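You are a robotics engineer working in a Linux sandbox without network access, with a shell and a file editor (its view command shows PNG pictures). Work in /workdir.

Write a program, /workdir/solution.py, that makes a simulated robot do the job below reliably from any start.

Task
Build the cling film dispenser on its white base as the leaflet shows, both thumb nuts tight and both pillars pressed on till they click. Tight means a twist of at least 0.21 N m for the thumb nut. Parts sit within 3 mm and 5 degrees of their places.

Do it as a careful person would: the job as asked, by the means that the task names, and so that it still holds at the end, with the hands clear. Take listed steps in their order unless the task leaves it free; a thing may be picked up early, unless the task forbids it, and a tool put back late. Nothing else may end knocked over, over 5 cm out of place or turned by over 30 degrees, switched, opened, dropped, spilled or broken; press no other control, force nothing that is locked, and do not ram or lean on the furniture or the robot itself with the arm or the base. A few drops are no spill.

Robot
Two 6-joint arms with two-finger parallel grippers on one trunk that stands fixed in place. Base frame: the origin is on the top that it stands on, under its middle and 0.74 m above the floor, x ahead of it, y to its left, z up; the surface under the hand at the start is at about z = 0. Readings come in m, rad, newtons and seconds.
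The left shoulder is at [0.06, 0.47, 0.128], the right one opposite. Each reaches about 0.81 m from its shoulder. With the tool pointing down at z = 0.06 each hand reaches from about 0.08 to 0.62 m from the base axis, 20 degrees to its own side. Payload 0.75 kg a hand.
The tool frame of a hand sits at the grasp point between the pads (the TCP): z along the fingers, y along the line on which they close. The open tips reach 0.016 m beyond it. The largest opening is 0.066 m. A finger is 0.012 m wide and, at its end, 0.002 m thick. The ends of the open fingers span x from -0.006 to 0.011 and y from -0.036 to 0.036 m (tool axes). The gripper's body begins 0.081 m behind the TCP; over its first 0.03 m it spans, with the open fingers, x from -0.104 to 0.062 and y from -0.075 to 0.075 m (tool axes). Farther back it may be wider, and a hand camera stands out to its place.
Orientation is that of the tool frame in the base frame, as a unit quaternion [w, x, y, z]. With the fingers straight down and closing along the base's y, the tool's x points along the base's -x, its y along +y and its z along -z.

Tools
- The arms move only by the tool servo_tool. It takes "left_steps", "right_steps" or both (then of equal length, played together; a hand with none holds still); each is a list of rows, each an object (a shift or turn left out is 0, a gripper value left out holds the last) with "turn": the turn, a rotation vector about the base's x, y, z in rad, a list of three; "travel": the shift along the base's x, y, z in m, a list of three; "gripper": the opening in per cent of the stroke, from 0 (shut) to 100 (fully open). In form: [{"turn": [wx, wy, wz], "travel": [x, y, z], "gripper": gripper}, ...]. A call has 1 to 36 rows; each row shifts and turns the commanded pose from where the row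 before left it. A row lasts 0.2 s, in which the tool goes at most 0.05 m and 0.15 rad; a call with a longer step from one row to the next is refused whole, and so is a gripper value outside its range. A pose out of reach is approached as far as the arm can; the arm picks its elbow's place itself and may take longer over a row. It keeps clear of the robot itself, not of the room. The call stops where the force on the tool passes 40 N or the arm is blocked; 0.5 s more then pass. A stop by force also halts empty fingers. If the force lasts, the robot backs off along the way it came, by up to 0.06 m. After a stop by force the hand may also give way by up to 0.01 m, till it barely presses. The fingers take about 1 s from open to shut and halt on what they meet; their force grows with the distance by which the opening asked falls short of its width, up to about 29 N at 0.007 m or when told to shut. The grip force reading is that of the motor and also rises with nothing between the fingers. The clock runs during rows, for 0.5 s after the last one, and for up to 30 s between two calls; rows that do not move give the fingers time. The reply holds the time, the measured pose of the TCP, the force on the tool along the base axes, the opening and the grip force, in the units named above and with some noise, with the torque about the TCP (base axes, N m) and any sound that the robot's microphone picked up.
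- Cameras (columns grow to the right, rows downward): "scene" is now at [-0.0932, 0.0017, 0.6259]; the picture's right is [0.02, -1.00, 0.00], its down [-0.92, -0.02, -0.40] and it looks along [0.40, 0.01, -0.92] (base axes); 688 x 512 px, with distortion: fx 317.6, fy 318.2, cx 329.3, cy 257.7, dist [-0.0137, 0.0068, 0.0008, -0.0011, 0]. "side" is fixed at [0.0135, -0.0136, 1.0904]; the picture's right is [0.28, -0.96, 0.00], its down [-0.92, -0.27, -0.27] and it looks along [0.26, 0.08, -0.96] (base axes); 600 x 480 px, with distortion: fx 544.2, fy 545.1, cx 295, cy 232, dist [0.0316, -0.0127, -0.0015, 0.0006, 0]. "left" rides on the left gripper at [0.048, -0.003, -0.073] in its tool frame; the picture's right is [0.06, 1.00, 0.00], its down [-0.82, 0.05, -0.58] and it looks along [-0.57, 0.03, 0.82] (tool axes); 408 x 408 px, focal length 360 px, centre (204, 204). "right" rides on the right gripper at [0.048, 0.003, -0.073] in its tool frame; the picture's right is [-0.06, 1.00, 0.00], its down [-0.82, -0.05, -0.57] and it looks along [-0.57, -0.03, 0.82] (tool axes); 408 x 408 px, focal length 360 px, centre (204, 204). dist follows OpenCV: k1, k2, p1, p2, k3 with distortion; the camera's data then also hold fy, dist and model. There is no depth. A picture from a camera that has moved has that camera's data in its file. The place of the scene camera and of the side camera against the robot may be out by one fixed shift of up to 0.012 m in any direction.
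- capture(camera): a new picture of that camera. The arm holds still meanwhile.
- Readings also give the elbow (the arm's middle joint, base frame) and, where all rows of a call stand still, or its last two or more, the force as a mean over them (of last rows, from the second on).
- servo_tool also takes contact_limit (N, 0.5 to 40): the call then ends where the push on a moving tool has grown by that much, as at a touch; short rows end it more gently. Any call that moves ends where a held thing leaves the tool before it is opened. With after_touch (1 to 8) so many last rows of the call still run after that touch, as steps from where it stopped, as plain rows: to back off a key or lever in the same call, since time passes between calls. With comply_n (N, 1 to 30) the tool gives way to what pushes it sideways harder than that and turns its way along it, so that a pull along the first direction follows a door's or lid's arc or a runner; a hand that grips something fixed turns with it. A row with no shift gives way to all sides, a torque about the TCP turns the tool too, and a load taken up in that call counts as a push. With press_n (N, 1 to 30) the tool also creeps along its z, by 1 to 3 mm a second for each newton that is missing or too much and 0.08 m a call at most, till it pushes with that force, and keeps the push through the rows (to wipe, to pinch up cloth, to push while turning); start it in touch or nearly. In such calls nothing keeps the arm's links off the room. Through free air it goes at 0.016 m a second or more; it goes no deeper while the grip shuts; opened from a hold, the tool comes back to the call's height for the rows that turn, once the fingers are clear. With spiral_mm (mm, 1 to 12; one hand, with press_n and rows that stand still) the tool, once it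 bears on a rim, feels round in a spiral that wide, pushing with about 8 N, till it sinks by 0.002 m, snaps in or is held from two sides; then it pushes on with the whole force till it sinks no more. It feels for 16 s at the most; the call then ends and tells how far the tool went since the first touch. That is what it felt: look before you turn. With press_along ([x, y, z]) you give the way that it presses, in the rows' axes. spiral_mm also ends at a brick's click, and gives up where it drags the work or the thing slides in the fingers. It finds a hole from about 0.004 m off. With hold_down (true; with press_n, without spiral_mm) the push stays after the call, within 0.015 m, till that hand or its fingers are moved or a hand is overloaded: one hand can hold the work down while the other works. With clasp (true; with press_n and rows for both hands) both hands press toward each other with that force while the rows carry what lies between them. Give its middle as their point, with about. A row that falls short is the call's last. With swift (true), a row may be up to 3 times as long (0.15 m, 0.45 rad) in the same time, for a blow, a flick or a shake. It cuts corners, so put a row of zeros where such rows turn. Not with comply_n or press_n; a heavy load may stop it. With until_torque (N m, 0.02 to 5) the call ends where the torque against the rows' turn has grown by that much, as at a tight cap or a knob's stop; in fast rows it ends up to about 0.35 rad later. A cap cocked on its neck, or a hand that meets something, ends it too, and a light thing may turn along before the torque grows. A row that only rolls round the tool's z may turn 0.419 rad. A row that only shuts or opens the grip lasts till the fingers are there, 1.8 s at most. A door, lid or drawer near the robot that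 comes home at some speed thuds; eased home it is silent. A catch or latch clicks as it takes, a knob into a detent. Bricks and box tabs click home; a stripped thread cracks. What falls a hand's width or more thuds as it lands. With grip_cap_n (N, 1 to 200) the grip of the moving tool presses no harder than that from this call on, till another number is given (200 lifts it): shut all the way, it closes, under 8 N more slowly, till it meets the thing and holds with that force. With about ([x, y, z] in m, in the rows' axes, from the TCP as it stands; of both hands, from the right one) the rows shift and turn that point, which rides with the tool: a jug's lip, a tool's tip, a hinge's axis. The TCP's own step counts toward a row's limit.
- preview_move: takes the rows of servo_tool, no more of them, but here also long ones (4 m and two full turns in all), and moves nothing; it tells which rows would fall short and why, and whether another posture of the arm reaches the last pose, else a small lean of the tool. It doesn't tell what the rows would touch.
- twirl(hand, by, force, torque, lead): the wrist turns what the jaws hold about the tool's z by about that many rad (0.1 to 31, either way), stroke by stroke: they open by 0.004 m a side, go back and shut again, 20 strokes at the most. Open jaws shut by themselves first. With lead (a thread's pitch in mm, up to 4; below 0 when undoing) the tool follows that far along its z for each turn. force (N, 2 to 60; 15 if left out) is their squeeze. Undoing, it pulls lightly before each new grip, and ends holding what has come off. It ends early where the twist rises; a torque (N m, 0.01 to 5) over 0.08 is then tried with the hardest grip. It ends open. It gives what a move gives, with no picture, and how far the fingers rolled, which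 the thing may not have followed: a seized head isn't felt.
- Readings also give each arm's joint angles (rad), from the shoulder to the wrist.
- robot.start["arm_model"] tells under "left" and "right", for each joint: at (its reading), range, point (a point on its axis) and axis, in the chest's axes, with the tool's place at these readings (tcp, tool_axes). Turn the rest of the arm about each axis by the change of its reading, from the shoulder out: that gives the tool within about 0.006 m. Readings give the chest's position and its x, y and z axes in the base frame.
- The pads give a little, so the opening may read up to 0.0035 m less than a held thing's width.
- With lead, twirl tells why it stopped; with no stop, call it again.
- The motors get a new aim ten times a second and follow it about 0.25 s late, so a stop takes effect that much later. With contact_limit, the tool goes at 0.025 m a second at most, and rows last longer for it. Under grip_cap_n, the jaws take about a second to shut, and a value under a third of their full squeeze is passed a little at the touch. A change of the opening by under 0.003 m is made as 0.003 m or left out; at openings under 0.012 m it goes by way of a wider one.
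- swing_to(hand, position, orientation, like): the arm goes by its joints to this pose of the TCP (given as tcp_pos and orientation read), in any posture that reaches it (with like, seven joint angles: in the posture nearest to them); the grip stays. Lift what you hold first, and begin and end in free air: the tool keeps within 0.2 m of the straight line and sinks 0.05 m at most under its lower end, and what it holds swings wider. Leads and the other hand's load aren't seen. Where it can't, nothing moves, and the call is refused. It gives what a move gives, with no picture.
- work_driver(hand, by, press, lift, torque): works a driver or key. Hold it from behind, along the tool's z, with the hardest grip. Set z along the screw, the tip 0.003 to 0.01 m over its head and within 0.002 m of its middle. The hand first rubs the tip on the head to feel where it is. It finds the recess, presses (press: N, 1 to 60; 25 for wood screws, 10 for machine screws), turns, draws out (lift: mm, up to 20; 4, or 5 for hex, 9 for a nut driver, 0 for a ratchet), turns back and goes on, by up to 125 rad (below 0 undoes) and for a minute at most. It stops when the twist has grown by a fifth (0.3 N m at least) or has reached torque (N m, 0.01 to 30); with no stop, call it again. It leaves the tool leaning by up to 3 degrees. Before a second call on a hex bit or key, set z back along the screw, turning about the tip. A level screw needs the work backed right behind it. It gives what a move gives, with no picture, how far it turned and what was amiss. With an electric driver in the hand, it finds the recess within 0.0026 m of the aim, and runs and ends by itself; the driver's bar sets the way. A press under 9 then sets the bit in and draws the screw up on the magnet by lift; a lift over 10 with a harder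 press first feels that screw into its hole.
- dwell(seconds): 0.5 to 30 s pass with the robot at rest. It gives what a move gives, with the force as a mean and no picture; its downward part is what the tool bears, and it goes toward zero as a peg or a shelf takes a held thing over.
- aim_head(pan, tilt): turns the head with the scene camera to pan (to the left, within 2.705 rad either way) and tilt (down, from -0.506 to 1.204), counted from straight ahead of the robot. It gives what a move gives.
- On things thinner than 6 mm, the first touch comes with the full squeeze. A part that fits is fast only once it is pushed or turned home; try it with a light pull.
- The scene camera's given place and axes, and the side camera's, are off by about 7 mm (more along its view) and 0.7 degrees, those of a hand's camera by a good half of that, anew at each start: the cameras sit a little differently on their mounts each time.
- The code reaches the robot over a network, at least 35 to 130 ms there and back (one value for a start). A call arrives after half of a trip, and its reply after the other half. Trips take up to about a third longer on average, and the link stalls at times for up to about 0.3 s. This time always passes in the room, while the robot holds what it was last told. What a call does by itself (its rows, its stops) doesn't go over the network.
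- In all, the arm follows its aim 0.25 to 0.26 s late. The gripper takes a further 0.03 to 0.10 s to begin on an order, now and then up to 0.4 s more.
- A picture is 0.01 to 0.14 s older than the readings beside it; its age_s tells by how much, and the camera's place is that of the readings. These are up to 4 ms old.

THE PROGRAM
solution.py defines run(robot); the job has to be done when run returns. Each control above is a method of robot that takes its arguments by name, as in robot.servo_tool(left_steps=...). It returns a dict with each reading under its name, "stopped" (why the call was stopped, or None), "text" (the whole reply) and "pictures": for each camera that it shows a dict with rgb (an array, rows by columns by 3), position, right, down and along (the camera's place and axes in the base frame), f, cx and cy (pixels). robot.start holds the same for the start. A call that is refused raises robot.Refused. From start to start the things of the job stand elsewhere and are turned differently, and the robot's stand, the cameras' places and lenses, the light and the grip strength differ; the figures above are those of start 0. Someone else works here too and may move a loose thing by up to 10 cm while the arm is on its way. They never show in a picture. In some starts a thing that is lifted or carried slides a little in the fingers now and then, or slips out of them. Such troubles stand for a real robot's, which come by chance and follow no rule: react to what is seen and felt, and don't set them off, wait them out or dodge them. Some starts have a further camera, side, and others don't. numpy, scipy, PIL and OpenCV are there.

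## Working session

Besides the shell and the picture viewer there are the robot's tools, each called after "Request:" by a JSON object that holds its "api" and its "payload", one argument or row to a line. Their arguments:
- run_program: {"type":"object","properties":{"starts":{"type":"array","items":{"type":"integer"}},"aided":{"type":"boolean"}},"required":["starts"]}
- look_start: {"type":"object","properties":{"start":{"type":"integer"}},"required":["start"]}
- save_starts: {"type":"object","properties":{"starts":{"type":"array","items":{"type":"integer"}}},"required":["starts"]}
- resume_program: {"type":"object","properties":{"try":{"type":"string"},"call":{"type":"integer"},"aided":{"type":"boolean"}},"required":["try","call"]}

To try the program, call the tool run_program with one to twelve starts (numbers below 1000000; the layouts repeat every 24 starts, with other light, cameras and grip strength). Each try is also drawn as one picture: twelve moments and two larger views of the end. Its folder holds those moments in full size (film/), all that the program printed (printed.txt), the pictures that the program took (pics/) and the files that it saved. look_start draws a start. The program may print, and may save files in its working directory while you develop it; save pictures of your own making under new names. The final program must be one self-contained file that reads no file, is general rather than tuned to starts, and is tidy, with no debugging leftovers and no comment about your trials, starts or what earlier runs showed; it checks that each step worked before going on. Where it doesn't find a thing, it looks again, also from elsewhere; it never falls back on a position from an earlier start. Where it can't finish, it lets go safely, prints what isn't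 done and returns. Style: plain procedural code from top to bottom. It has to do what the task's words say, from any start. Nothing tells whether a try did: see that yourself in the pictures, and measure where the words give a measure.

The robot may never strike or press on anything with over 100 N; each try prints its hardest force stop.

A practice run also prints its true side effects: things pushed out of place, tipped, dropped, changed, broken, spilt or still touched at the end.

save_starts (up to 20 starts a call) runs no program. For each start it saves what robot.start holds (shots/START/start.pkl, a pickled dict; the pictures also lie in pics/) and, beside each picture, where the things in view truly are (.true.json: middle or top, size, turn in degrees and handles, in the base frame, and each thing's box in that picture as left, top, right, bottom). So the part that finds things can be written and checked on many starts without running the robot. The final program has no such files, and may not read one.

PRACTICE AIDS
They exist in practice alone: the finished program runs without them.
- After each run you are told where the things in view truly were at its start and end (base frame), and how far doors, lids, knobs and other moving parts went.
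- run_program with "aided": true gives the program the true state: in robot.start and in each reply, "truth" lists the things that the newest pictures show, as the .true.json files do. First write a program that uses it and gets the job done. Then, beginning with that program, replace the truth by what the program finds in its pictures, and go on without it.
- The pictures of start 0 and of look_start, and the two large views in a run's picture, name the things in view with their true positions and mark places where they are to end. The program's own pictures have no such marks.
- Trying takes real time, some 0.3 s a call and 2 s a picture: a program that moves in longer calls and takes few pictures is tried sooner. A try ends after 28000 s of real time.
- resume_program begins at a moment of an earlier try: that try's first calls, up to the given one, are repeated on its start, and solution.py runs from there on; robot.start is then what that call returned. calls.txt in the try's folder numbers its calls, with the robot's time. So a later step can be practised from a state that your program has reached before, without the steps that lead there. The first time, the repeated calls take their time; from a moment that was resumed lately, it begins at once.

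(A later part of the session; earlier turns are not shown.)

View /workdir/v/all1.png

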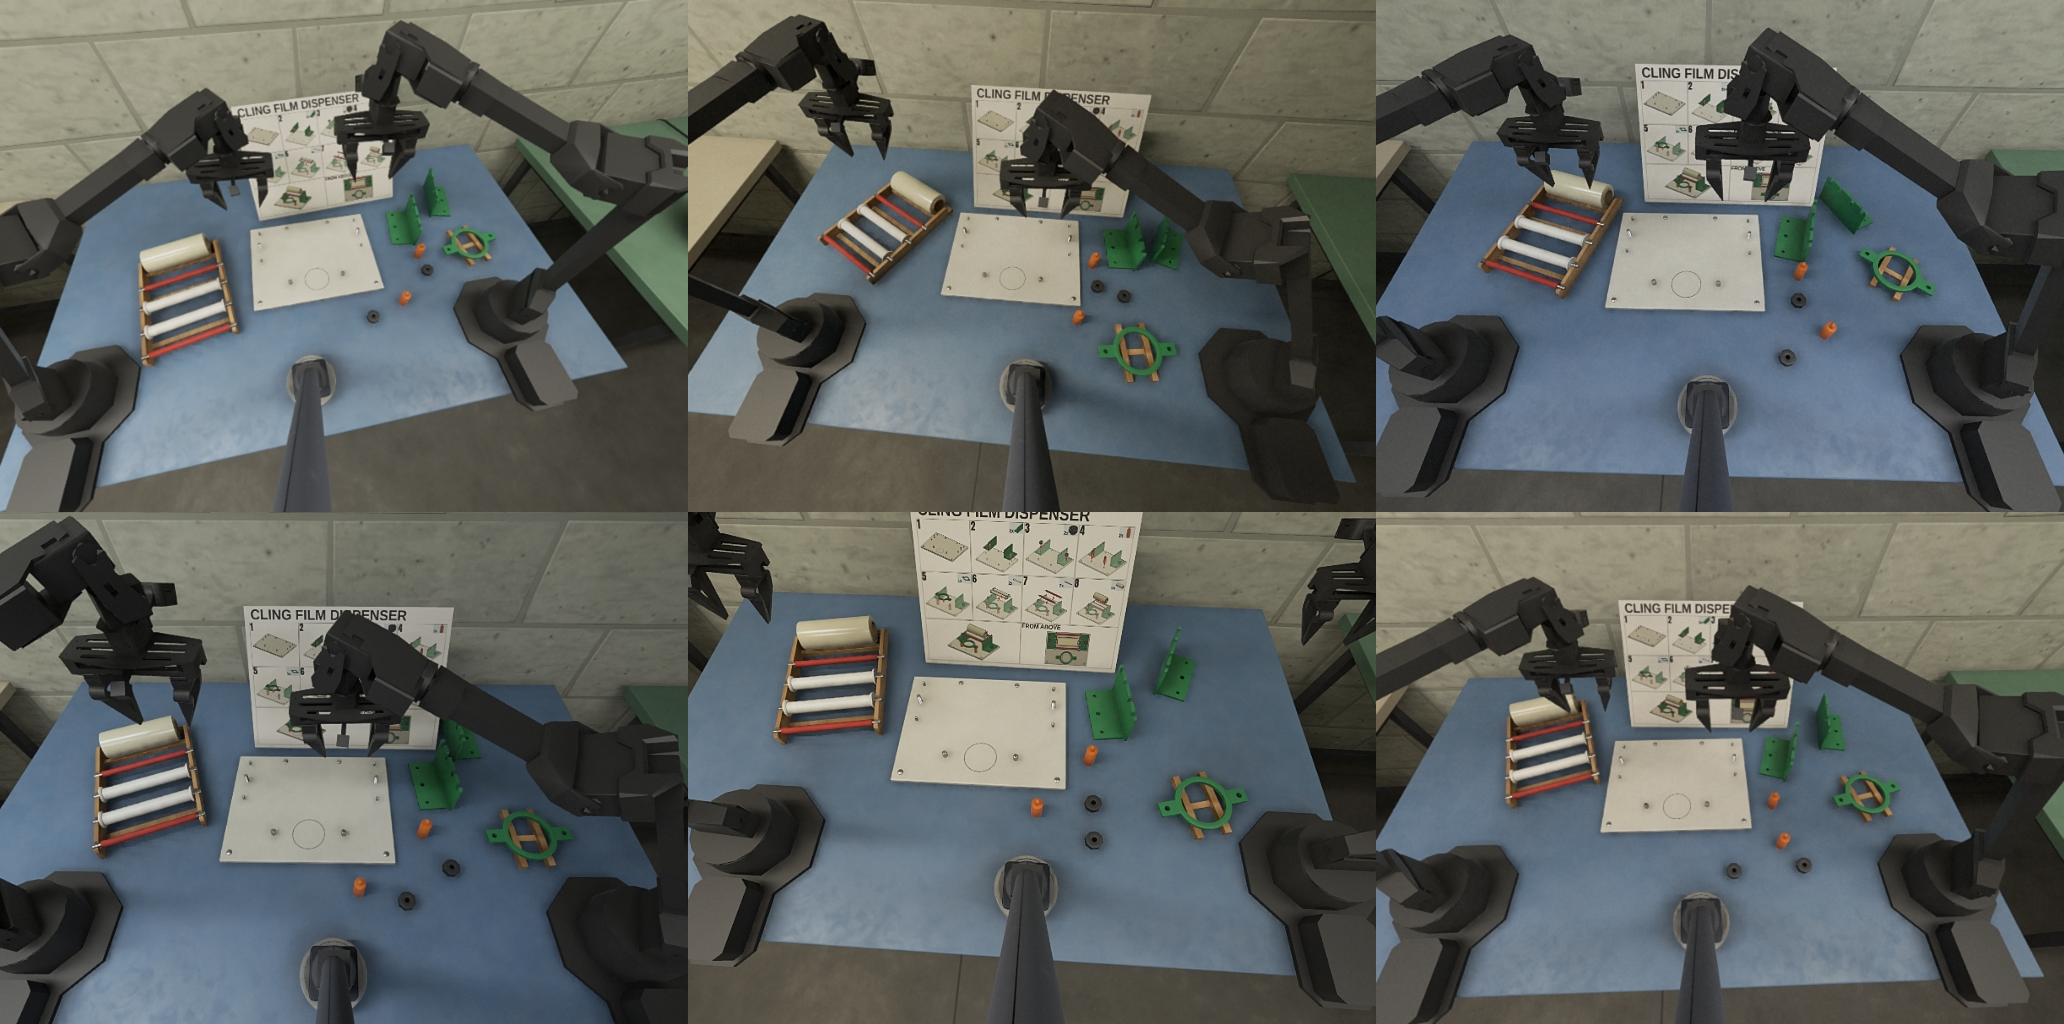

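```bash
cd /workdir; cat > solution.py <<'EOF'
import numpy as np
from scipy.spatial.transform import Rotation as Rot

def quatR(q):
    return Rot.from_quat([q[1], q[2], q[3], q[0]]).as_matrix()

def down(yaw=0.0, pitch=0.0):
    return Rot.from_euler('z', yaw).as_matrix() @ Rot.from_euler('y', -pitch).as_matrix() @ np.diag([-1.0, 1.0, -1.0])

def run(robot):
    st = {'r': robot.start}
    def go(hand, p, R, grip=None, show=False):
        r = st['r']
        p0 = np.array(r[hand + '_tcp_pos']); R0 = quatR(r[hand + '_orientation'])
        d = np.array(p) - p0; w = Rot.from_matrix(R @ R0.T).as_rotvec()
        n = int(max(np.linalg.norm(d) / 0.03, np.linalg.norm(w) / 0.12)) + 1
        rows = [{'travel': list(d / n), 'turn': list(w / n)} for _ in range(n)] + [{}, {}]
        if grip is not None: rows[0]['gripper'] = grip
        r = st['r'] = robot.servo_tool(**{hand + '_steps': rows})
        if show: print(r['text']); print(r.keys(), r['pictures'].keys())
        print(hand, np.round(p, 4), 'err', np.round(np.array(r[hand + '_tcp_pos']) - p, 4), np.round(np.degrees(Rot.from_matrix(quatR(r[hand + '_orientation']) @ R.T).as_rotvec()), 2), r['stopped'], r[hand + '_wrist_force'], r['time'])
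    print([m for m in dir(robot) if not m.startswith('_')])
    go('right', [0.3, 0.0, 0.22], down(), show=True)
    n = np.array([0.81, 0, -0.58])
    R = down(0, np.radians(20))
    for h, z in ((0.62, 0.2), (0.565, 0.125), (0.5, 0.05)):
        for y in ((0.06, -0.045, -0.15, -0.255) if h > 0.55 else (0.0, -0.2)):
            cam = np.array([h, y, z]) - n * (0.16 if h > 0.55 else 0.2)
            p = cam - R @ np.array([0.048, 0.003, -0.073])
            go('right', p, R)
            c = robot.capture(camera='right')
    print(c['text'], c.keys())
    go('right', [0.3, -0.4, 0.25], down())
    robot.capture(camera='scene')
    robot.capture(camera='side')
EOF
```

```text
(no output)
```

Request:
{"api": "run_program", "payload": {
  "starts": [0],
  "aided": true
}}

```text
start 0: the program ran to its end; ended at 23 s after 24 calls; force stops 0; side effects: none; picture: runs/003_start0/film.png
truly, at the start (base frame, m): side bracket middle [0.371, -0.148, 0.039], turned 87.0 degrees; side bracket middle [0.374, -0.319, 0.039], turned -124.0 degrees; cup ring middle [0.195, -0.322, 0.018], turned -72.0 degrees; roller middle [0.328, 0.403, 0.026], turned -89.0 degrees; guide rod middle [0.273, 0.402, 0.026], turned -89.0 degrees; roller middle [0.39, 0.404, 0.026], turned -89.0 degrees; guide rod middle [0.445, 0.404, 0.026], turned -89.0 degrees; narrow film roll middle [0.518, 0.405, 0.037], turned -89.0 degrees; thumb nut middle [0.067, -0.061, 0.01], turned -98.0 degrees; pillar middle [0.255, -0.105, 0.029], turned -73.0 degrees; thumb nut middle [0.072, -0.112, 0.01], turned -83.0 degrees; pillar middle [0.314, -0.227, 0.029], turned -95.0 degrees; roller rack middle [0.401, 0.404, 0.016], turned -89.0 degrees; leaflet middle [0.568, -0.097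, 0.133], turned -91.0 degrees; ring stand middle [0.195, -0.322, 0.007], turned -72.0 degrees
truly, at the end (base frame, m): side bracket middle [0.334, -0.111, 0.039], turned 85.0 degrees; side bracket middle [0.374, -0.319, 0.039], turned -124.0 degrees; cup ring middle [0.195, -0.322, 0.018], turned -72.0 degrees; roller middle [0.328, 0.403, 0.026], turned -89.0 degrees; guide rod middle [0.273, 0.402, 0.026], turned -89.0 degrees; roller middle [0.39, 0.404, 0.026], turned -89.0 degrees; guide rod middle [0.445, 0.404, 0.026], turned -89.0 degrees; narrow film roll middle [0.518, 0.405, 0.037], turned -89.0 degrees; thumb nut middle [0.067, -0.061, 0.01], turned -98.0 degrees; pillar middle [0.255, -0.105, 0.029], turned -73.0 degrees; thumb nut middle [0.072, -0.112, 0.01], turned -83.0 degrees; pillar middle [0.314, -0.227, 0.029], turned -95.0 degrees; roller rack middle [0.401, 0.404, 0.016], turned -89.0 degrees; ring stand middle [0.195, -0.322, 0.007], turned -72.0 degrees; leaflet middle [0.568, -0.097, 0.133], turned -91.0 degrees
joint angles: [0.098, -0.08, 0.0, 1.496, -0.002, 1.74, 0.096]
left_elbow: [0.095, 0.467, 0.4321]
right_tcp_pos: [0.2989, -0.0001, 0.2233]
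right_orientation: [0.001, 0.0, 1.0, 0.003]
right_wrist_force: [-5.5, -10.1, -4.5]
right_mean force: [-4.31, -9.17, -3.83]
right_moment: [0.2, -0.04, -0.03]
right_width: 0.0661
right_gripper_force: 0.2
right_joint angles: [1.101, 0.771, 0.0, 0.382, 0.0, 1.983, 1.1]
right_elbow: [0.174, -0.2459, 0.3021]
right joints allow a turn about the tool's z of: [1.92, -4.014]
chest position: [0.0002, 0.0001, 0.128]
chest axes: [[1.0, 0.0, 0.0], [0.0, 1.0, 0.0], [0.0, 0.0, 1.0]]
head pan, tilt: [0.024, 1.161]
dict_keys(['stopped', 'text', 'time', 'left_tcp_pos', 'left_orientation', 'left_wrist_force', 'left_mean force', 'left_moment', 'left_width', 'left_gripper_force', 'left_joint angles', 'left_elbow', 'right_tcp_pos', 'right_orientation', 'right_wrist_force', 'right_mean force', 'right_moment', 'right_width', 'right_gripper_force', 'right_joint angles', 'right_elbow', "right joints allow a turn about the tool's z of", 'chest position', 'chest axes', 'head pan, tilt', 'truth', 'pictures']) dict_keys([])
right [0.3  0.   0.22] err [-0.0011 -0.0001  0.0033] [ 0.34 -0.11  0.  ] None [-5.5, -10.1, -4.5] 1.2
right [0.5605 0.057  0.2406] err [-0.2556 -0.0562 -0.0169] [ 0.45 19.43  0.08] None [-3.0, -4.6, -1.4] 2.0
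right [ 0.5605 -0.048   0.2406] err [-0.2457  0.0466 -0.0232] [-0.23 19.08 -0.04] None [0.2, 1.2, -0.5] 3.1
right [ 0.5605 -0.153   0.2406] err [-0.041   0.0231 -0.0054] [0.45 3.45 0.08] None [-2.7, -1.5, -2.0] 5.6
right [ 0.5605 -0.258   0.2406] err [ 0.0015 -0.0013 -0.008 ] [0.07 1.   0.25] None [12.6, 6.2, 4.4] 7.6
right [0.5055 0.057  0.1656] err [ 0.0221 -0.1545  0.0399] [ 0.05 -0.51  0.36] None [-3.1, -2.9, -0.7] 9.5
right [ 0.5055 -0.048   0.1656] err [ 0.0053 -0.0174  0.0161] [ 0.17 -0.62  0.38] None [-5.6, -5.5, -1.2] 10.7
right [ 0.5055 -0.153   0.1656] err [ 0.0029  0.0017 -0.0133] [-0.69  0.66 -0.7 ] None [9.8, 8.3, 1.8] 12.5
right [ 0.5055 -0.258   0.1656] err [-0.0008 -0.002   0.0042] [0.32 0.55 0.17] None [8.6, 6.0, 0.8] 14.4
right [ 0.4081 -0.003   0.1138] err [-0.0023 -0.0008  0.0074] [ 0.3  -1.32  0.29] None [-4.8, -10.3, -2.5] 17.4
right [ 0.4081 -0.203   0.1138] err [ 0.0004  0.0016 -0.0032] [-0.23  0.55 -0.04] None [4.7, 4.7, -0.6] 19.9
taken dict_keys(['stopped', 'text', 'taken', 'truth', 'pictures'])
right [ 0.3  -0.4   0.25] err [ 0.0004 -0.0013  0.005 ] [ 0.57 -0.11 -0.46] None [-0.2, -0.2, -2.9] 22.8
```

```bash
cd /workdir; ls runs/003_start0 runs/003_start0/pics runs/003_start0/film; cat runs/003_start0/calls.txt | cut -c1-200 | head -30; head -20 runs/003_start0/printed.txt; python3 -c "
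from PIL import Image
import glob
fs=sorted(glob.glob('runs/003_start0/pics/*_right.png'))[1:]
print(fs)
W=Image.new('RGB',(408*4,408*2))
for j,f in enumerate(fs[-8:]):
    W.paste(Image.open(f).rotate(180),(408*(j%4),408*(j//4)))
W.save('v/leaf.png')
"
```

```text
runs/003_start0:
calls.txt
film
film.png
pics
printed.txt
solution.py

runs/003_start0/film:
00_0s.png
01_6s.png
02_6s.png
03_11s.png
04_11s.png
05_17s.png
06_17s.png
07_23s.png
08_23s.png
09_23s.png
10_23s.png
11_23s.png

runs/003_start0/pics:
000_left.json
000_left.png
000_right.json
000_right.png
000_scene.json
000_scene.png
000_side.json
000_side.png
003_right.json
003_right.png
005_right.json
005_right.png
008_right.json
008_right.png
010_right.json
010_right.png
012_right.json
012_right.png
015_right.json
015_right.png
017_right.json
017_right.png
019_right.json
019_right.png
022_right.json
022_right.png
024_right.json
024_right.png
027_scene.json
027_scene.png
028_side.json
028_side.png
1 1.2 s servo_tool
2 2.0 s servo_tool
3 2.2 s capture
4 3.1 s servo_tool
5 3.2 s capture
6 5.6 s servo_tool
7 5.6 s capture
8 7.6 s servo_tool
9 7.7 s capture
10 9.5 s servo_tool
11 9.5 s capture
12 10.7 s servo_tool
13 10.8 s capture
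14 12.5 s servo_tool
15 12.6 s capture
16 14.4 s servo_tool
17 14.4 s capture
18 17.4 s servo_tool
19 17.5 s capture
20 19.9 s servo_tool
21 20.0 s capture
22 22.8 s servo_tool
23 22.8 s capture
24 22.9 s capture
['Refused', 'start']
time: 1.2
left_tcp_pos: [0.3874, 0.4382, 0.2784]
left_orientation: [-0.007, 0.0, 1.0, 0.002]
left_wrist_force: [0.5, -0.5, 0.4]
left_mean force: [-0.04, 0.08, 0.04]
left_moment: [-0.05, 0.05, 0.02]
left_width: 0.0661
left_gripper_force: 0.0
left_joint angles: [0.098, -0.08, 0.0, 1.496, -0.002, 1.74, 0.096]
left_elbow: [0.095, 0.467, 0.4321]
right_tcp_pos: [0.2989, -0.0001, 0.2233]
right_orientation: [0.001, 0.0, 1.0, 0.003]
right_wrist_force: [-5.5, -10.1, -4.5]
right_mean force: [-4.31, -9.17, -3.83]
right_moment: [0.2, -0.04, -0.03]
right_width: 0.0661
right_gripper_force: 0.2
right_joint angles: [1.101, 0.771, 0.0, 0.382, 0.0, 1.983, 1.1]
right_elbow: [0.174, -0.2459, 0.3021]
['runs/003_start0/pics/003_right.png', 'runs/003_start0/pics/005_right.png', 'runs/003_start0/pics/008_right.png', 'runs/003_start0/pics/010_right.png', 'runs/003_start0/pics/012_right.png', 'runs/003_start0/pics/015_right.png', 'runs/003_start0/pics/017_right.png', 'runs/003_start0/pics/019_right.png', 'runs/003_start0/pics/022_right.png', 'runs/003_start0/pics/024_right.png']
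```

View /workdir/v/leaf.png

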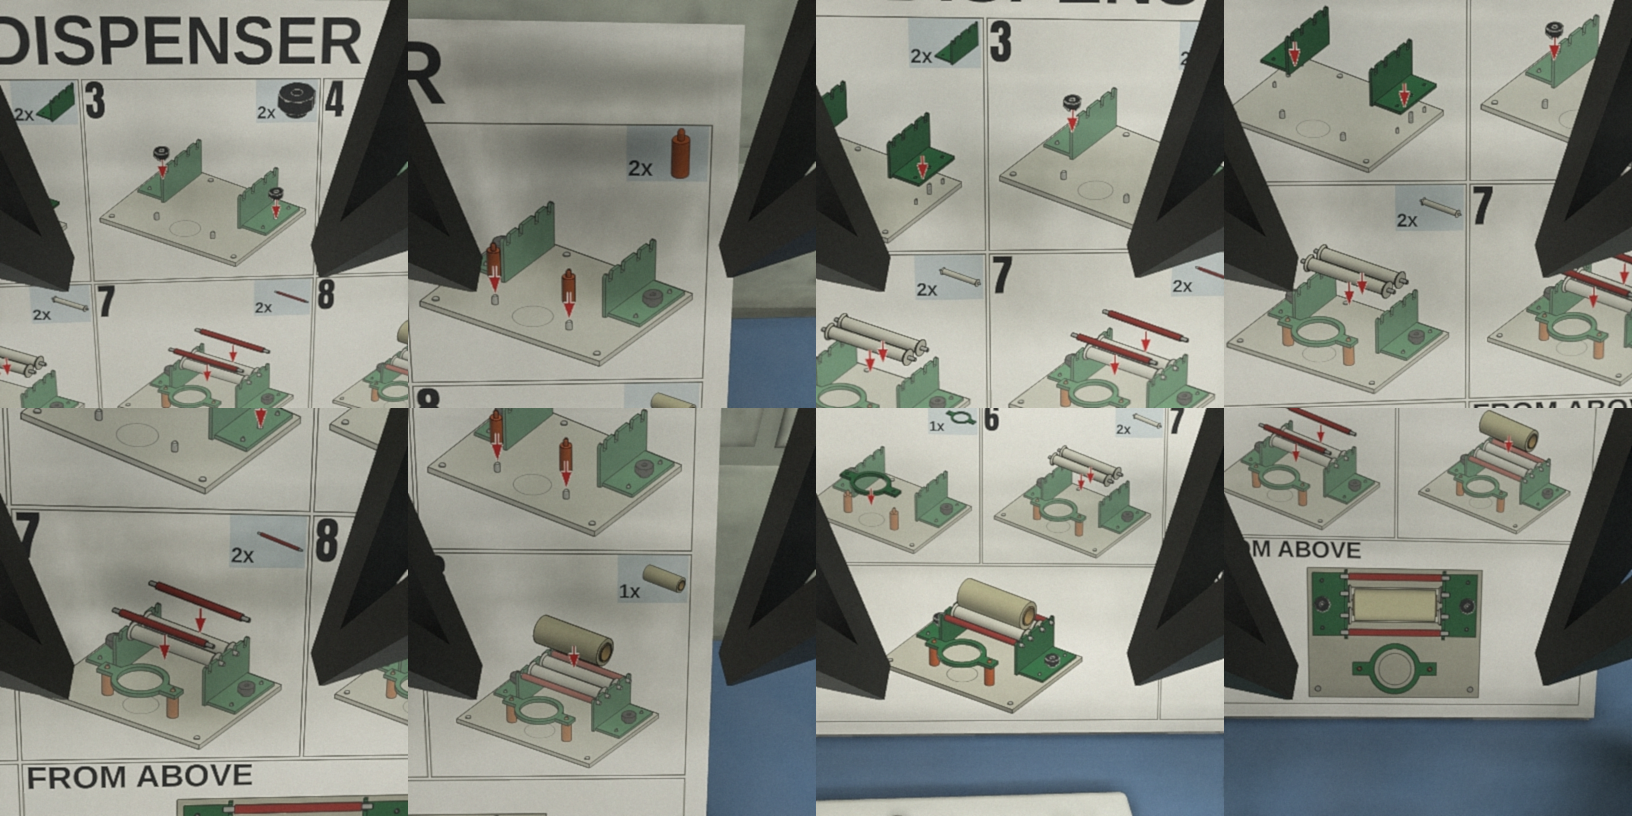

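View /workdir/runs/003_start0/film.png

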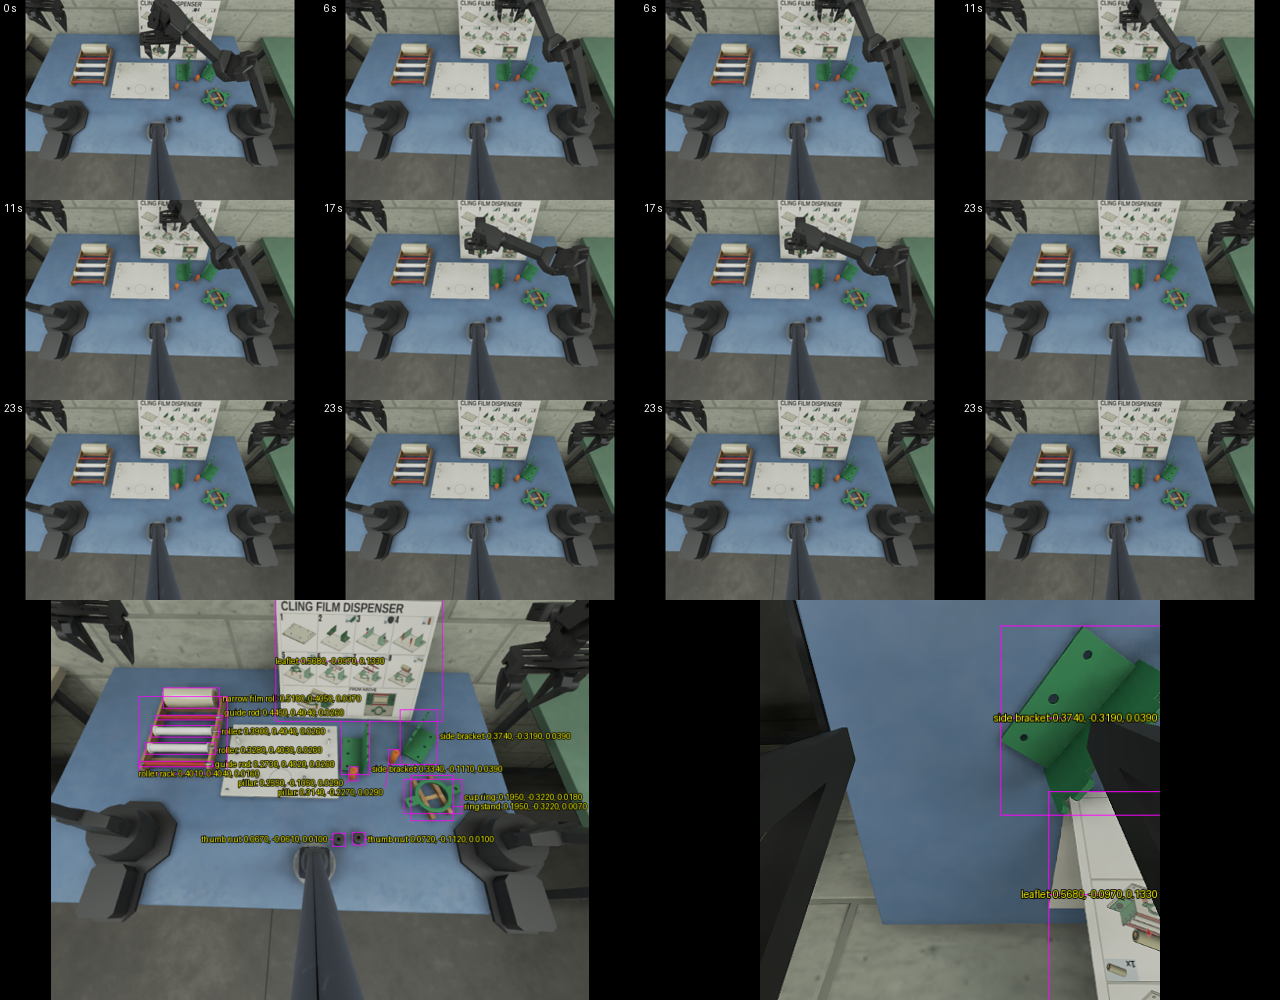

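```bash
cd /workdir; mkdir -p src
cat > src/dev.py <<'EOF'
import numpy as np, pickle
from scipy.spatial.transform import Rotation as Rot

def quatR(q):
    return Rot.from_quat([q[1], q[2], q[3], q[0]]).as_matrix()

def down(yaw=0.0, pitch=0.0, roll=0.0):
    return Rot.from_euler('z', yaw).as_matrix() @ Rot.from_euler('y', -pitch).as_matrix() @ Rot.from_euler('x', roll).as_matrix() @ np.diag([-1.0, 1.0, -1.0])

class Dev:
    def __init__(s, robot):
        s.robot = robot; s.r = robot.start; s.log = [('start', {}, robot.start, None)]
        s.cmd = {h: (np.array(s.r[h + '_tcp_pos']), quatR(s.r[h + '_orientation'])) for h in ('left', 'right')}
    def call(s, name, tag=None, **kw):
        r = getattr(s.robot, name)(**kw)
        s.log.append((name, kw, r, dict(tag=tag, cmd=dict(s.cmd))))
        if 'left_tcp_pos' in r: s.r = r
        return r
    def go(s, hand, p, R=None, grip=None, still=0, v=0.03, tag=None, **kw):
        p0, R0 = s.cmd[hand]
        if R is None: R = R0
        d = np.array(p) - p0; w = Rot.from_matrix(R @ R0.T).as_rotvec()
        n = int(max(np.linalg.norm(d) / v, np.linalg.norm(w) / 0.12)) + 1
        rows = [{'travel': list(d / n), 'turn': list(w / n)} for _ in range(n)] + [{}] * still
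        if grip is not None: rows[0]['gripper'] = grip
        s.cmd[hand] = (np.array(p, float), R)
        r = s.call('servo_tool', tag=tag, **{hand + '_steps': rows}, **kw)
        print(tag, hand, np.round(p, 4), 'err', np.round((np.array(r[hand + '_tcp_pos']) - p) * 1000, 1), np.round(np.degrees(Rot.from_matrix(quatR(r[hand + '_orientation']) @ R.T).as_rotvec()), 2), r['stopped'], r[hand + '_wrist_force'], r['time'])
        return r
    def save(s):
        pickle.dump(s.log, open('log.pkl', 'wb'))
EOF
cat > src/exp.py <<'EOF'

def run(robot):
    d = Dev(robot)
    h = 'right'
    p = np.array([0.3, -0.05, 0.13])
    d.go(h, p, down())
    for i in range(3): d.go(h, p, tag='zero')
    d.call('dwell', seconds=5); d.go(h, p, tag='afterdwell')
    for ax in range(3):
        e = np.eye(3)[ax]
        for k in list(range(1, 9)) + list(range(7, -9, -1)) + list(range(-7, 1)):
            d.go(h, p + e * 0.002 * k, tag=f'ax{ax}')
    for ax in range(3):
        e = np.eye(3)[ax]
        for k in list(range(1, 5)) + list(range(3, -5, -1)) + list(range(-3, 1)):
            d.go(h, p, Rot.from_rotvec(e * k * 0.01).as_matrix() @ down(), tag=f'rot{ax}')
    print(d.call('preview_move', right_steps=[{'travel': [0.0, 0.3, 0.0]}])['text'])
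    d.save()
EOF
cat src/dev.py src/exp.py > solution.py
```

```text
(no output)
```

Request:
{"api": "run_program", "payload": {
  "starts": [0]
}}

```text
start 0: the program ran to its end; ended at 124 s after 151 calls; force stops 0; side effects: none; picture: runs/004_start0/film.png
truly, at the start (base frame, m): side bracket middle [0.371, -0.148, 0.039], turned 87.0 degrees; side bracket middle [0.374, -0.319, 0.039], turned -124.0 degrees; cup ring middle [0.195, -0.322, 0.018], turned -72.0 degrees; roller middle [0.328, 0.403, 0.026], turned -89.0 degrees; guide rod middle [0.273, 0.402, 0.026], turned -89.0 degrees; roller middle [0.39, 0.404, 0.026], turned -89.0 degrees; guide rod middle [0.445, 0.404, 0.026], turned -89.0 degrees; narrow film roll middle [0.518, 0.405, 0.037], turned -89.0 degrees; thumb nut middle [0.067, -0.061, 0.01], turned -98.0 degrees; pillar middle [0.255, -0.105, 0.029], turned -73.0 degrees; thumb nut middle [0.072, -0.112, 0.01], turned -83.0 degrees; pillar middle [0.314, -0.227, 0.029], turned -95.0 degrees; roller rack middle [0.401, 0.404, 0.016], turned -89.0 degrees; leaflet middle [0.568, -0.097, 0.133], turned -91.0 degrees; ring stand middle [0.195, -0.322, 0.007], turned -72.0 degrees
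truly, at the end (base frame, m): side bracket middle [0.371, -0.148, 0.039], turned 87.0 degrees; side bracket middle [0.374, -0.319, 0.039], turned -124.0 degrees; cup ring middle [0.195, -0.322, 0.018], turned -72.0 degrees; roller middle [0.328, 0.403, 0.026], turned -89.0 degrees; guide rod middle [0.273, 0.402, 0.026], turned -89.0 degrees; roller middle [0.39, 0.404, 0.026], turned -89.0 degrees; guide rod middle [0.445, 0.404, 0.026], turned -89.0 degrees; narrow film roll middle [0.518, 0.405, 0.037], turned -89.0 degrees; thumb nut middle [0.067, -0.061, 0.01], turned -98.0 degrees; pillar middle [0.255, -0.105, 0.029], turned -73.0 degrees; thumb nut middle [0.072, -0.112, 0.01], turned -83.0 degrees; pillar middle [0.314, -0.227, 0.029], turned -95.0 degrees; leaflet middle [0.568, -0.097, 0.133], turned -91.0 degrees; roller rack middle [0.401, 0.404, 0.016], turned -89.0 degrees; ring stand middle [0.195, -0.322, 0.007], turned -72.0 degrees
 [-0.46  0.69 -0.12] None [4.6, 9.0, 0.6] 105.5
rot1 right [ 0.3  -0.05  0.13] err [ 0.8 -2.7 -6.1] [-0.57  0.8  -0.23] None [5.5, 9.8, 0.7] 106.4
rot1 right [ 0.3  -0.05  0.13] err [ 0.4 -2.9 -6.2] [-0.68  0.92 -0.35] None [5.7, 8.9, 1.2] 107.2
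rot1 right [ 0.3  -0.05  0.13] err [ 0.3 -2.6 -6. ] [-0.91  0.69 -0.25] None [6.5, 10.1, 0.2] 107.9
rot1 right [ 0.3  -0.05  0.13] err [ 0.1 -2.5 -5.7] [-0.91  0.11 -0.24] None [4.6, 7.6, -1.0] 108.7
rot1 right [ 0.3  -0.05  0.13] err [-1.9 -1.9 -5.7] [-0.57  0.23 -0.23] None [-0.3, -0.7, -3.7] 109.5
rot1 right [ 0.3  -0.05  0.13] err [-1.7 -2.1 -5.5] [-0.46  0.23 -0.23] None [0.0, 0.5, -2.8] 110.3
rot1 right [ 0.3  -0.05  0.13] err [-2.6 -2.3 -2.5] [-0.34  0.    0.  ] None [-2.1, -3.2, -2.9] 111.1
rot2 right [ 0.3  -0.05  0.13] err [-2.3 -1.9 -1.7] [-0.23  0.34 -0.  ] None [0.9, 1.3, -1.4] 111.8
rot2 right [ 0.3  -0.05  0.13] err [-2.  -1.5 -1.6] [-0.    0.34 -0.11] None [3.1, 6.4, 0.2] 112.6
rot2 right [ 0.3  -0.05  0.13] err [-1.6 -2.3 -1.4] [-0.23  0.11 -0.46] None [-1.2, -2.3, -1.9] 113.4
rot2 right [ 0.3  -0.05  0.13] err [-2.3 -1.6 -1.2] [-0.01  0.34 -0.23] None [-0.1, 1.0, -0.9] 114.2
rot2 right [ 0.3  -0.05  0.13] err [-1.7 -2.2 -1.4] [-0.23  0.34  0.11] None [-2.2, -4.4, -1.7] 115.0
rot2 right [ 0.3  -0.05  0.13] err [-1.4 -1.8 -1.3] [-0.12  0.23  0.46] None [3.7, 5.3, 1.2] 115.8
rot2 right [ 0.3  -0.05  0.13] err [-2.3 -3.1 -1. ] [-0.46  0.34  0.23] None [0.0, -0.4, -1.0] 116.5
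rot2 right [ 0.3  -0.05  0.13] err [-1.5 -2.1 -1.5] [-0.11  0.23  0.34] None [2.4, 6.6, 1.5] 117.3
rot2 right [ 0.3  -0.05  0.13] err [-1.8 -3.3 -1.9] [-0.34  0.23 -0.11] None [0.3, 2.4, 0.0] 118.1
rot2 right [ 0.3  -0.05  0.13] err [-1.6 -2.9 -1.8] [-0.34  0.12  0.  ] None [3.5, 5.5, 2.1] 118.9
rot2 right [ 0.3  -0.05  0.13] err [-2.1 -2.4 -1.8] [-0.11  0.35  0.46] None [-0.2, -0.3, -0.6] 119.7
rot2 right [ 0.3  -0.05  0.13] err [-1.7 -2.9 -1.5] [-0.34  0.24  0.11] None [-3.6, -4.2, -3.1] 120.5
rot2 right [ 0.3  -0.05  0.13] err [-1.6 -2.8 -1.4] [-0.34  0.23 -0.11] None [2.0, 3.7, -0.2] 121.2
rot2 right [ 0.3  -0.05  0.13] err [-1.5 -2.7 -1.2] [-0.23  0.23 -0.23] None [1.3, 2.5, 0.6] 122.0
rot2 right [ 0.3  -0.05  0.13] err [-1.5 -2.6 -1.2] [-0.23  0.12 -0.57] None [1.7, 3.0, 0.2] 122.8
rot2 right [ 0.3  -0.05  0.13] err [-1.6 -2.8 -0.9] [-0.23  0.23 -0.34] None [-2.6, -4.8, -2.8] 123.6
right hand would fall short: row 1 (row 1: the arm is stretched; short by 0.198 m and 0.0 rad; no clear posture reaches the last pose from here)
```

```bash
cd /workdir; ls runs/004_start0; python3 -c "import matplotlib; print(matplotlib.__version__)"; pip list 2>/dev/null | head -30; cut -c1-120 runs/004_start0/printed.txt | head -104 | awk '{gsub(/right/,""); gsub(/None/,""); gsub(/  +/," "); print}' | head -70
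```

```text
calls.txt
film
film.png
log.pkl
pics
printed.txt
solution.py
 [ 0.3 -0.05 0.13] err [-0.9 -0.6 -5.1] [-1.03 0.8 0.11] [5.9, 10.6, 1.9] 1.4
zero [ 0.3 -0.05 0.13] err [-1.3 -1.2 -5. ] [-1.03 0.8 0.23] [5.7, 9.7, 0.5] 2.2
zero [ 0.3 -0.05 0.13] err [-1.3 -1.3 -4.8] [-1.03 0.8 0.23] [5.7, 9.6, 0.8] 3.0
zero [ 0.3 -0.05 0.13] err [-1.3 -1.4 -4.7] [-1.03 0.8 0.23] [5.5, 9.2, 0.9] 3.7
afterdwell [ 0.3 -0.05 0.13] err [-1.4 -2.1 -3.7] [-0.92 0.69 0.23] [3.6, 6.4, 0.1] 10.1
ax0 [ 0.302 -0.05 0.13 ] err [-2.6 -1.5 -4.4] [-0.69 0.57 0.11] [5.9, 8.4, 1.8] 11.0
ax0 [ 0.304 -0.05 0.13 ] err [-3.9 -1.6 -4.4] [-0.57 0.46 0. ] [2.0, 2.5, -1.1] 11.8
ax0 [ 0.306 -0.05 0.13 ] err [-4.4 -2.5 -4.3] [-0.57 0.34 -0.23] [-0.7, -1.6, -2.0] 12.5
ax0 [ 0.308 -0.05 0.13 ] err [-3.3 -2.6 -2.4] [-0.23 0.34 -0.23] [-1.2, -3.2, -2.6] 13.3
ax0 [ 0.31 -0.05 0.13] err [-3.6 -2. -0.3] [ 0. 0.11 -0.23] [-3.5, -4.9, -2.1] 14.1
ax0 [ 0.312 -0.05 0.13 ] err [-3.8 -2.8 1.3] [ 0. 0.11 -0.34] [-3.4, -4.4, -2.9] 14.9
ax0 [ 0.314 -0.05 0.13 ] err [-3.8 -3.4 2. ] [ 0.23 0. -0.34] [-4.5, -5.9, -2.2] 15.7
ax0 [ 0.316 -0.05 0.13 ] err [-4.2 -2.6 3. ] [ 0.34 -0.11 -0.23] [-5.4, -7.2, -2.2] 16.5
ax0 [ 0.314 -0.05 0.13 ] err [-2. -2.6 3. ] [ 0.34 -0.11 -0.23] [-1.6, -3.0, -1.3] 17.2
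ax0 [ 0.312 -0.05 0.13 ] err [ 0. -2.6 3. ] [ 0.34 -0.11 -0.23] [0.6, 1.5, 0.7] 18.0
ax0 [ 0.31 -0.05 0.13] err [ 0.7 -3.2 1.7] [ 0.11 0. -0.46] [3.0, 4.5, 1.0] 18.8
ax0 [ 0.308 -0.05 0.13 ] err [ 0.6 -2.6 0.9] [ 0. 0.11 -0.34] [3.6, 4.7, 2.3] 19.6
ax0 [ 0.306 -0.05 0.13 ] err [-0.1 -2.5 -1.1] [-0.34 0.23 -0.23] [4.0, 6.3, 1.5] 20.4
ax0 [ 0.304 -0.05 0.13 ] err [ 0. -2.2 -2.8] [-0.46 0.34 -0.34] [4.9, 8.0, 3.0] 21.2
ax0 [ 0.302 -0.05 0.13 ] err [ 1.3 -3. -4.2] [-0.57 0.46 -0.34] [6.7, 8.5, 1.2] 21.9
ax0 [ 0.3 -0.05 0.13] err [ 0.7 -2.4 -6.2] [-0.69 0.46 -0.34] [6.2, 9.7, 0.5] 22.7
ax0 [ 0.298 -0.05 0.13 ] err [ 0.7 -2.6 -6.6] [-0.8 0.46 -0.34] [5.9, 10.3, 0.8] 23.5
ax0 [ 0.296 -0.05 0.13 ] err [ 0.8 -2.4 -6.6] [-0.8 0.46 -0.34] [6.1, 9.5, 0.0] 24.3
ax0 [ 0.294 -0.05 0.13 ] err [ 1.1 -2.1 -5.6] [-0.69 0.46 -0.34] [5.7, 9.7, 1.1] 25.1
ax0 [ 0.292 -0.05 0.13 ] err [ 1. -2.4 -5.4] [-0.69 0.46 -0.34] [5.7, 10.2, 0.7] 25.9
ax0 [ 0.29 -0.05 0.13] err [ 0. -2.1 -5.7] [-0.69 0.46 -0.34] [5.7, 9.7, 0.9] 26.6
ax0 [ 0.288 -0.05 0.13 ] err [ 0.3 -1.8 -5.2] [-0.69 0.46 -0.34] [4.7, 10.6, 0.8] 27.4
ax0 [ 0.286 -0.05 0.13 ] err [ 0.2 -2.8 -5.5] [-0.8 0.34 -0.34] [5.9, 10.2, 0.7] 28.2
ax0 [ 0.284 -0.05 0.13 ] err [ 0.3 -2.6 -5. ] [-0.8 0.34 -0.34] [5.1, 9.3, 1.1] 29.0
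ax0 [ 0.286 -0.05 0.13 ] err [-1.8 -2.7 -5.2] [-0.8 0.34 -0.34] [2.4, 4.9, -1.2] 29.8
ax0 [ 0.288 -0.05 0.13 ] err [-3.8 -2.7 -5. ] [-0.69 0.46 -0.23] [-0.2, 0.5, -2.3] 30.6
ax0 [ 0.29 -0.05 0.13] err [-3.3 -2.8 -3.6] [-0.46 0.34 -0.23] [-2.1, -2.6, -2.8] 31.3
ax0 [ 0.292 -0.05 0.13 ] err [-3.8 -2.7 -2.7] [-0.34 0.23 -0.23] [-2.2, -2.8, -3.0] 32.1
ax0 [ 0.294 -0.05 0.13 ] err [-3.8 -2.1 -0.3] [-0.11 0. -0.34] [-2.1, -4.3, -3.0] 32.9
ax0 [ 0.296 -0.05 0.13 ] err [-3.5 -2.5 1.1] [ 0.11 0. -0.34] [-2.7, -6.2, -1.0] 33.7
ax0 [ 0.298 -0.05 0.13 ] err [-3.4 -2.2 3. ] [ 0.34 -0.23 -0.23] [-4.6, -6.6, -1.9] 34.5
ax0 [ 0.3 -0.05 0.13] err [-4.4 -1.7 4.1] [ 0.46 -0.23 -0.23] [-4.1, -7.3, -2.7] 35.3
ax1 [ 0.3 -0.048 0.13 ] err [-3.2 -2.9 3.7] [ 0.46 -0.23 -0.23] [-5.2, -6.9, -1.8] 36.0
ax1 [ 0.3 -0.046 0.13 ] err [-1.9 -2.7 3.8] [ 0.46 -0.23 -0.23] [-3.9, -7.5, -2.9] 36.8
ax1 [ 0.3 -0.044 0.13 ] err [-1.4 -3.5 3.5] [ 0.34 -0.23 -0.23] [-3.6, -7.5, -1.8] 37.6
ax1 [ 0.3 -0.042 0.13 ] err [-0.8 -4.8 3. ] [ 0.34 -0.23 -0.34] [-4.1, -8.6, -2.2] 38.4
ax1 [ 0.3 -0.04 0.13] err [ 0.1 -5. 3.2] [ 0.34 -0.23 -0.23] [-4.7, -8.8, -1.2] 39.2
ax1 [ 0.3 -0.038 0.13 ] err [-0.7 -4.8 3. ] [ 0.34 -0.23 -0.23] [-3.6, -8.3, -2.6] 40.0
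ax1 [ 0.3 -0.036 0.13 ] err [-0.8 -3.9 4. ] [ 0.34 -0.23 -0.34] [-4.3, -7.9, -1.7] 40.7
ax1 [ 0.3 -0.034 0.13 ] err [ 0.2 -3.8 3.3] [ 0.34 -0.23 -0.34] [-4.3, -9.0, -2.4] 41.5
ax1 [ 0.3 -0.036 0.13 ] err [ 0.2 -1.7 3.3] [ 0.34 -0.23 -0.34] [1.6, 3.0, 3.3] 42.3
ax1 [ 0.3 -0.038 0.13 ] err [-0.7 -1.5 1.2] [ 0. 0. -0.46] [3.0, 5.9, 1.8] 43.1
ax1 [ 0.3 -0.04 0.13] err [-1.4 -0.6 -1.6] [-0.34 0.23 -0.34] [4.9, 7.5, 2.3] 43.9
ax1 [ 0.3 -0.042 0.13 ] err [-1.9 -0.1 -4.3] [-0.57 0.34 -0.23] [5.2, 8.7, 0.5] 44.6
ax1 [ 0.3 -0.044 0.13 ] err [-2.3 -0.7 -6.7] [-0.8 0.34 -0.23] [5.3, 10.0, 0.3] 45.4
ax1 [ 0.3 -0.046 0.13 ] err [-2.8 -1.1 -6.2] [-0.8 0.34 -0.23] [5.7, 11.1, 0.9] 46.2
ax1 [ 0.3 -0.048 0.13 ] err [-1.7 -1.1 -6.1] [-0.8 0.46 -0.11] [4.6, 11.3, 0.4] 47.0
ax1 [ 0.3 -0.05 0.13] err [-1.4 -1.1 -5.9] [-0.8 0.46 -0.11] [5.9, 10.3, 0.9] 47.8
ax1 [ 0.3 -0.052 0.13 ] err [-2.4 -0.7 -6.1] [-0.8 0.57 -0.11] [5.4, 10.5, 0.1] 48.6
ax1 [ 0.3 -0.054 0.13 ] err [-2.2 -0.7 -6.2] [-0.8 0.57 -0.11] [5.9, 9.9, 0.6] 49.4
ax1 [ 0.3 -0.056 0.13 ] err [-2.4 -1.1 -5.3] [-0.8 0.46 -0.11] [4.1, 10.3, 0.0] 50.1
ax1 [ 0.3 -0.058 0.13 ] err [-2.2 -0.6 -5.9] [-0.8 0.46 -0.11] [4.6, 8.5, 0.6] 50.9
ax1 [ 0.3 -0.06 0.13] err [-2.3 -1.1 -5. ] [-0.8 0.57 -0.11] [5.5, 9.2, 0.0] 51.7
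ax1 [ 0.3 -0.062 0.13 ] err [-2.4 -0.9 -5.6] [-0.8 0.57 -0.11] [5.7, 10.2, 0.3] 52.5
ax1 [ 0.3 -0.064 0.13 ] err [-2.2 -0.8 -5.9] [-0.8 0.57 -0.11] [5.4, 9.5, 0.7] 53.3
ax1 [ 0.3 -0.066 0.13 ] err [-2.4 -0.8 -6.3] [-0.8 0.57 -0.11] [5.4, 9.9, 1.6] 54.1
ax1 [ 0.3 -0.064 0.13 ] err [-2.2 -3. -6.2] [-0.69 0.46 -0.11] [0.8, 1.6, -2.2] 54.8
ax1 [ 0.3 -0.062 0.13 ] err [-1.5 -3.8 -4.6] [-0.46 0.46 -0.11] [-1.9, -2.4, -2.6] 55.6
ax1 [ 0.3 -0.06 0.13] err [-0.2 -3.7 -0.6] [-0.11 0.23 -0.11] [-3.2, -4.3, -3.2] 56.5
ax1 [ 0.3 -0.058 0.13 ] err [ 0.4 -4.3 3. ] [ 0.23 0. -0.23] [-4.4, -6.3, -2.1] 57.3
ax1 [ 0.3 -0.056 0.13 ] err [ 0.4 -5. 3.8] [ 0.34 -0.11 -0.23] [-3.9, -7.8, -1.9] 58.1
ax1 [ 0.3 -0.054 0.13 ] err [ 0.6 -4.8 3.6] [ 0.34 -0.11 -0.23] [-3.5, -7.6, -1.7] 58.9
ax1 [ 0.3 -0.052 0.13 ] err [ 0. -4.9 3.5] [ 0.46 -0.11 -0.23] [-3.5, -6.7, -3.2] 59.6
ax1 [ 0.3 -0.05 0.13] err [ 0. -4.5 3.9] [ 0.46 -0.11 -0.23] [-5.0, -7.4, -2.6] 60.4
ax2 [ 0.3 -0.05 0.132] err [-0.1 -4.6 2.7] [ 0.23 0. -0.23] [-3.7, -7.6, -2.3] 61.2Traceback (most recent call last):
  File "<string>", line 1, in <module>
    import matplotlib; print(matplotlib.__version__)
    ^^^^^^^^^^^^^^^^^
ModuleNotFoundError: No module named 'matplotlib'
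```

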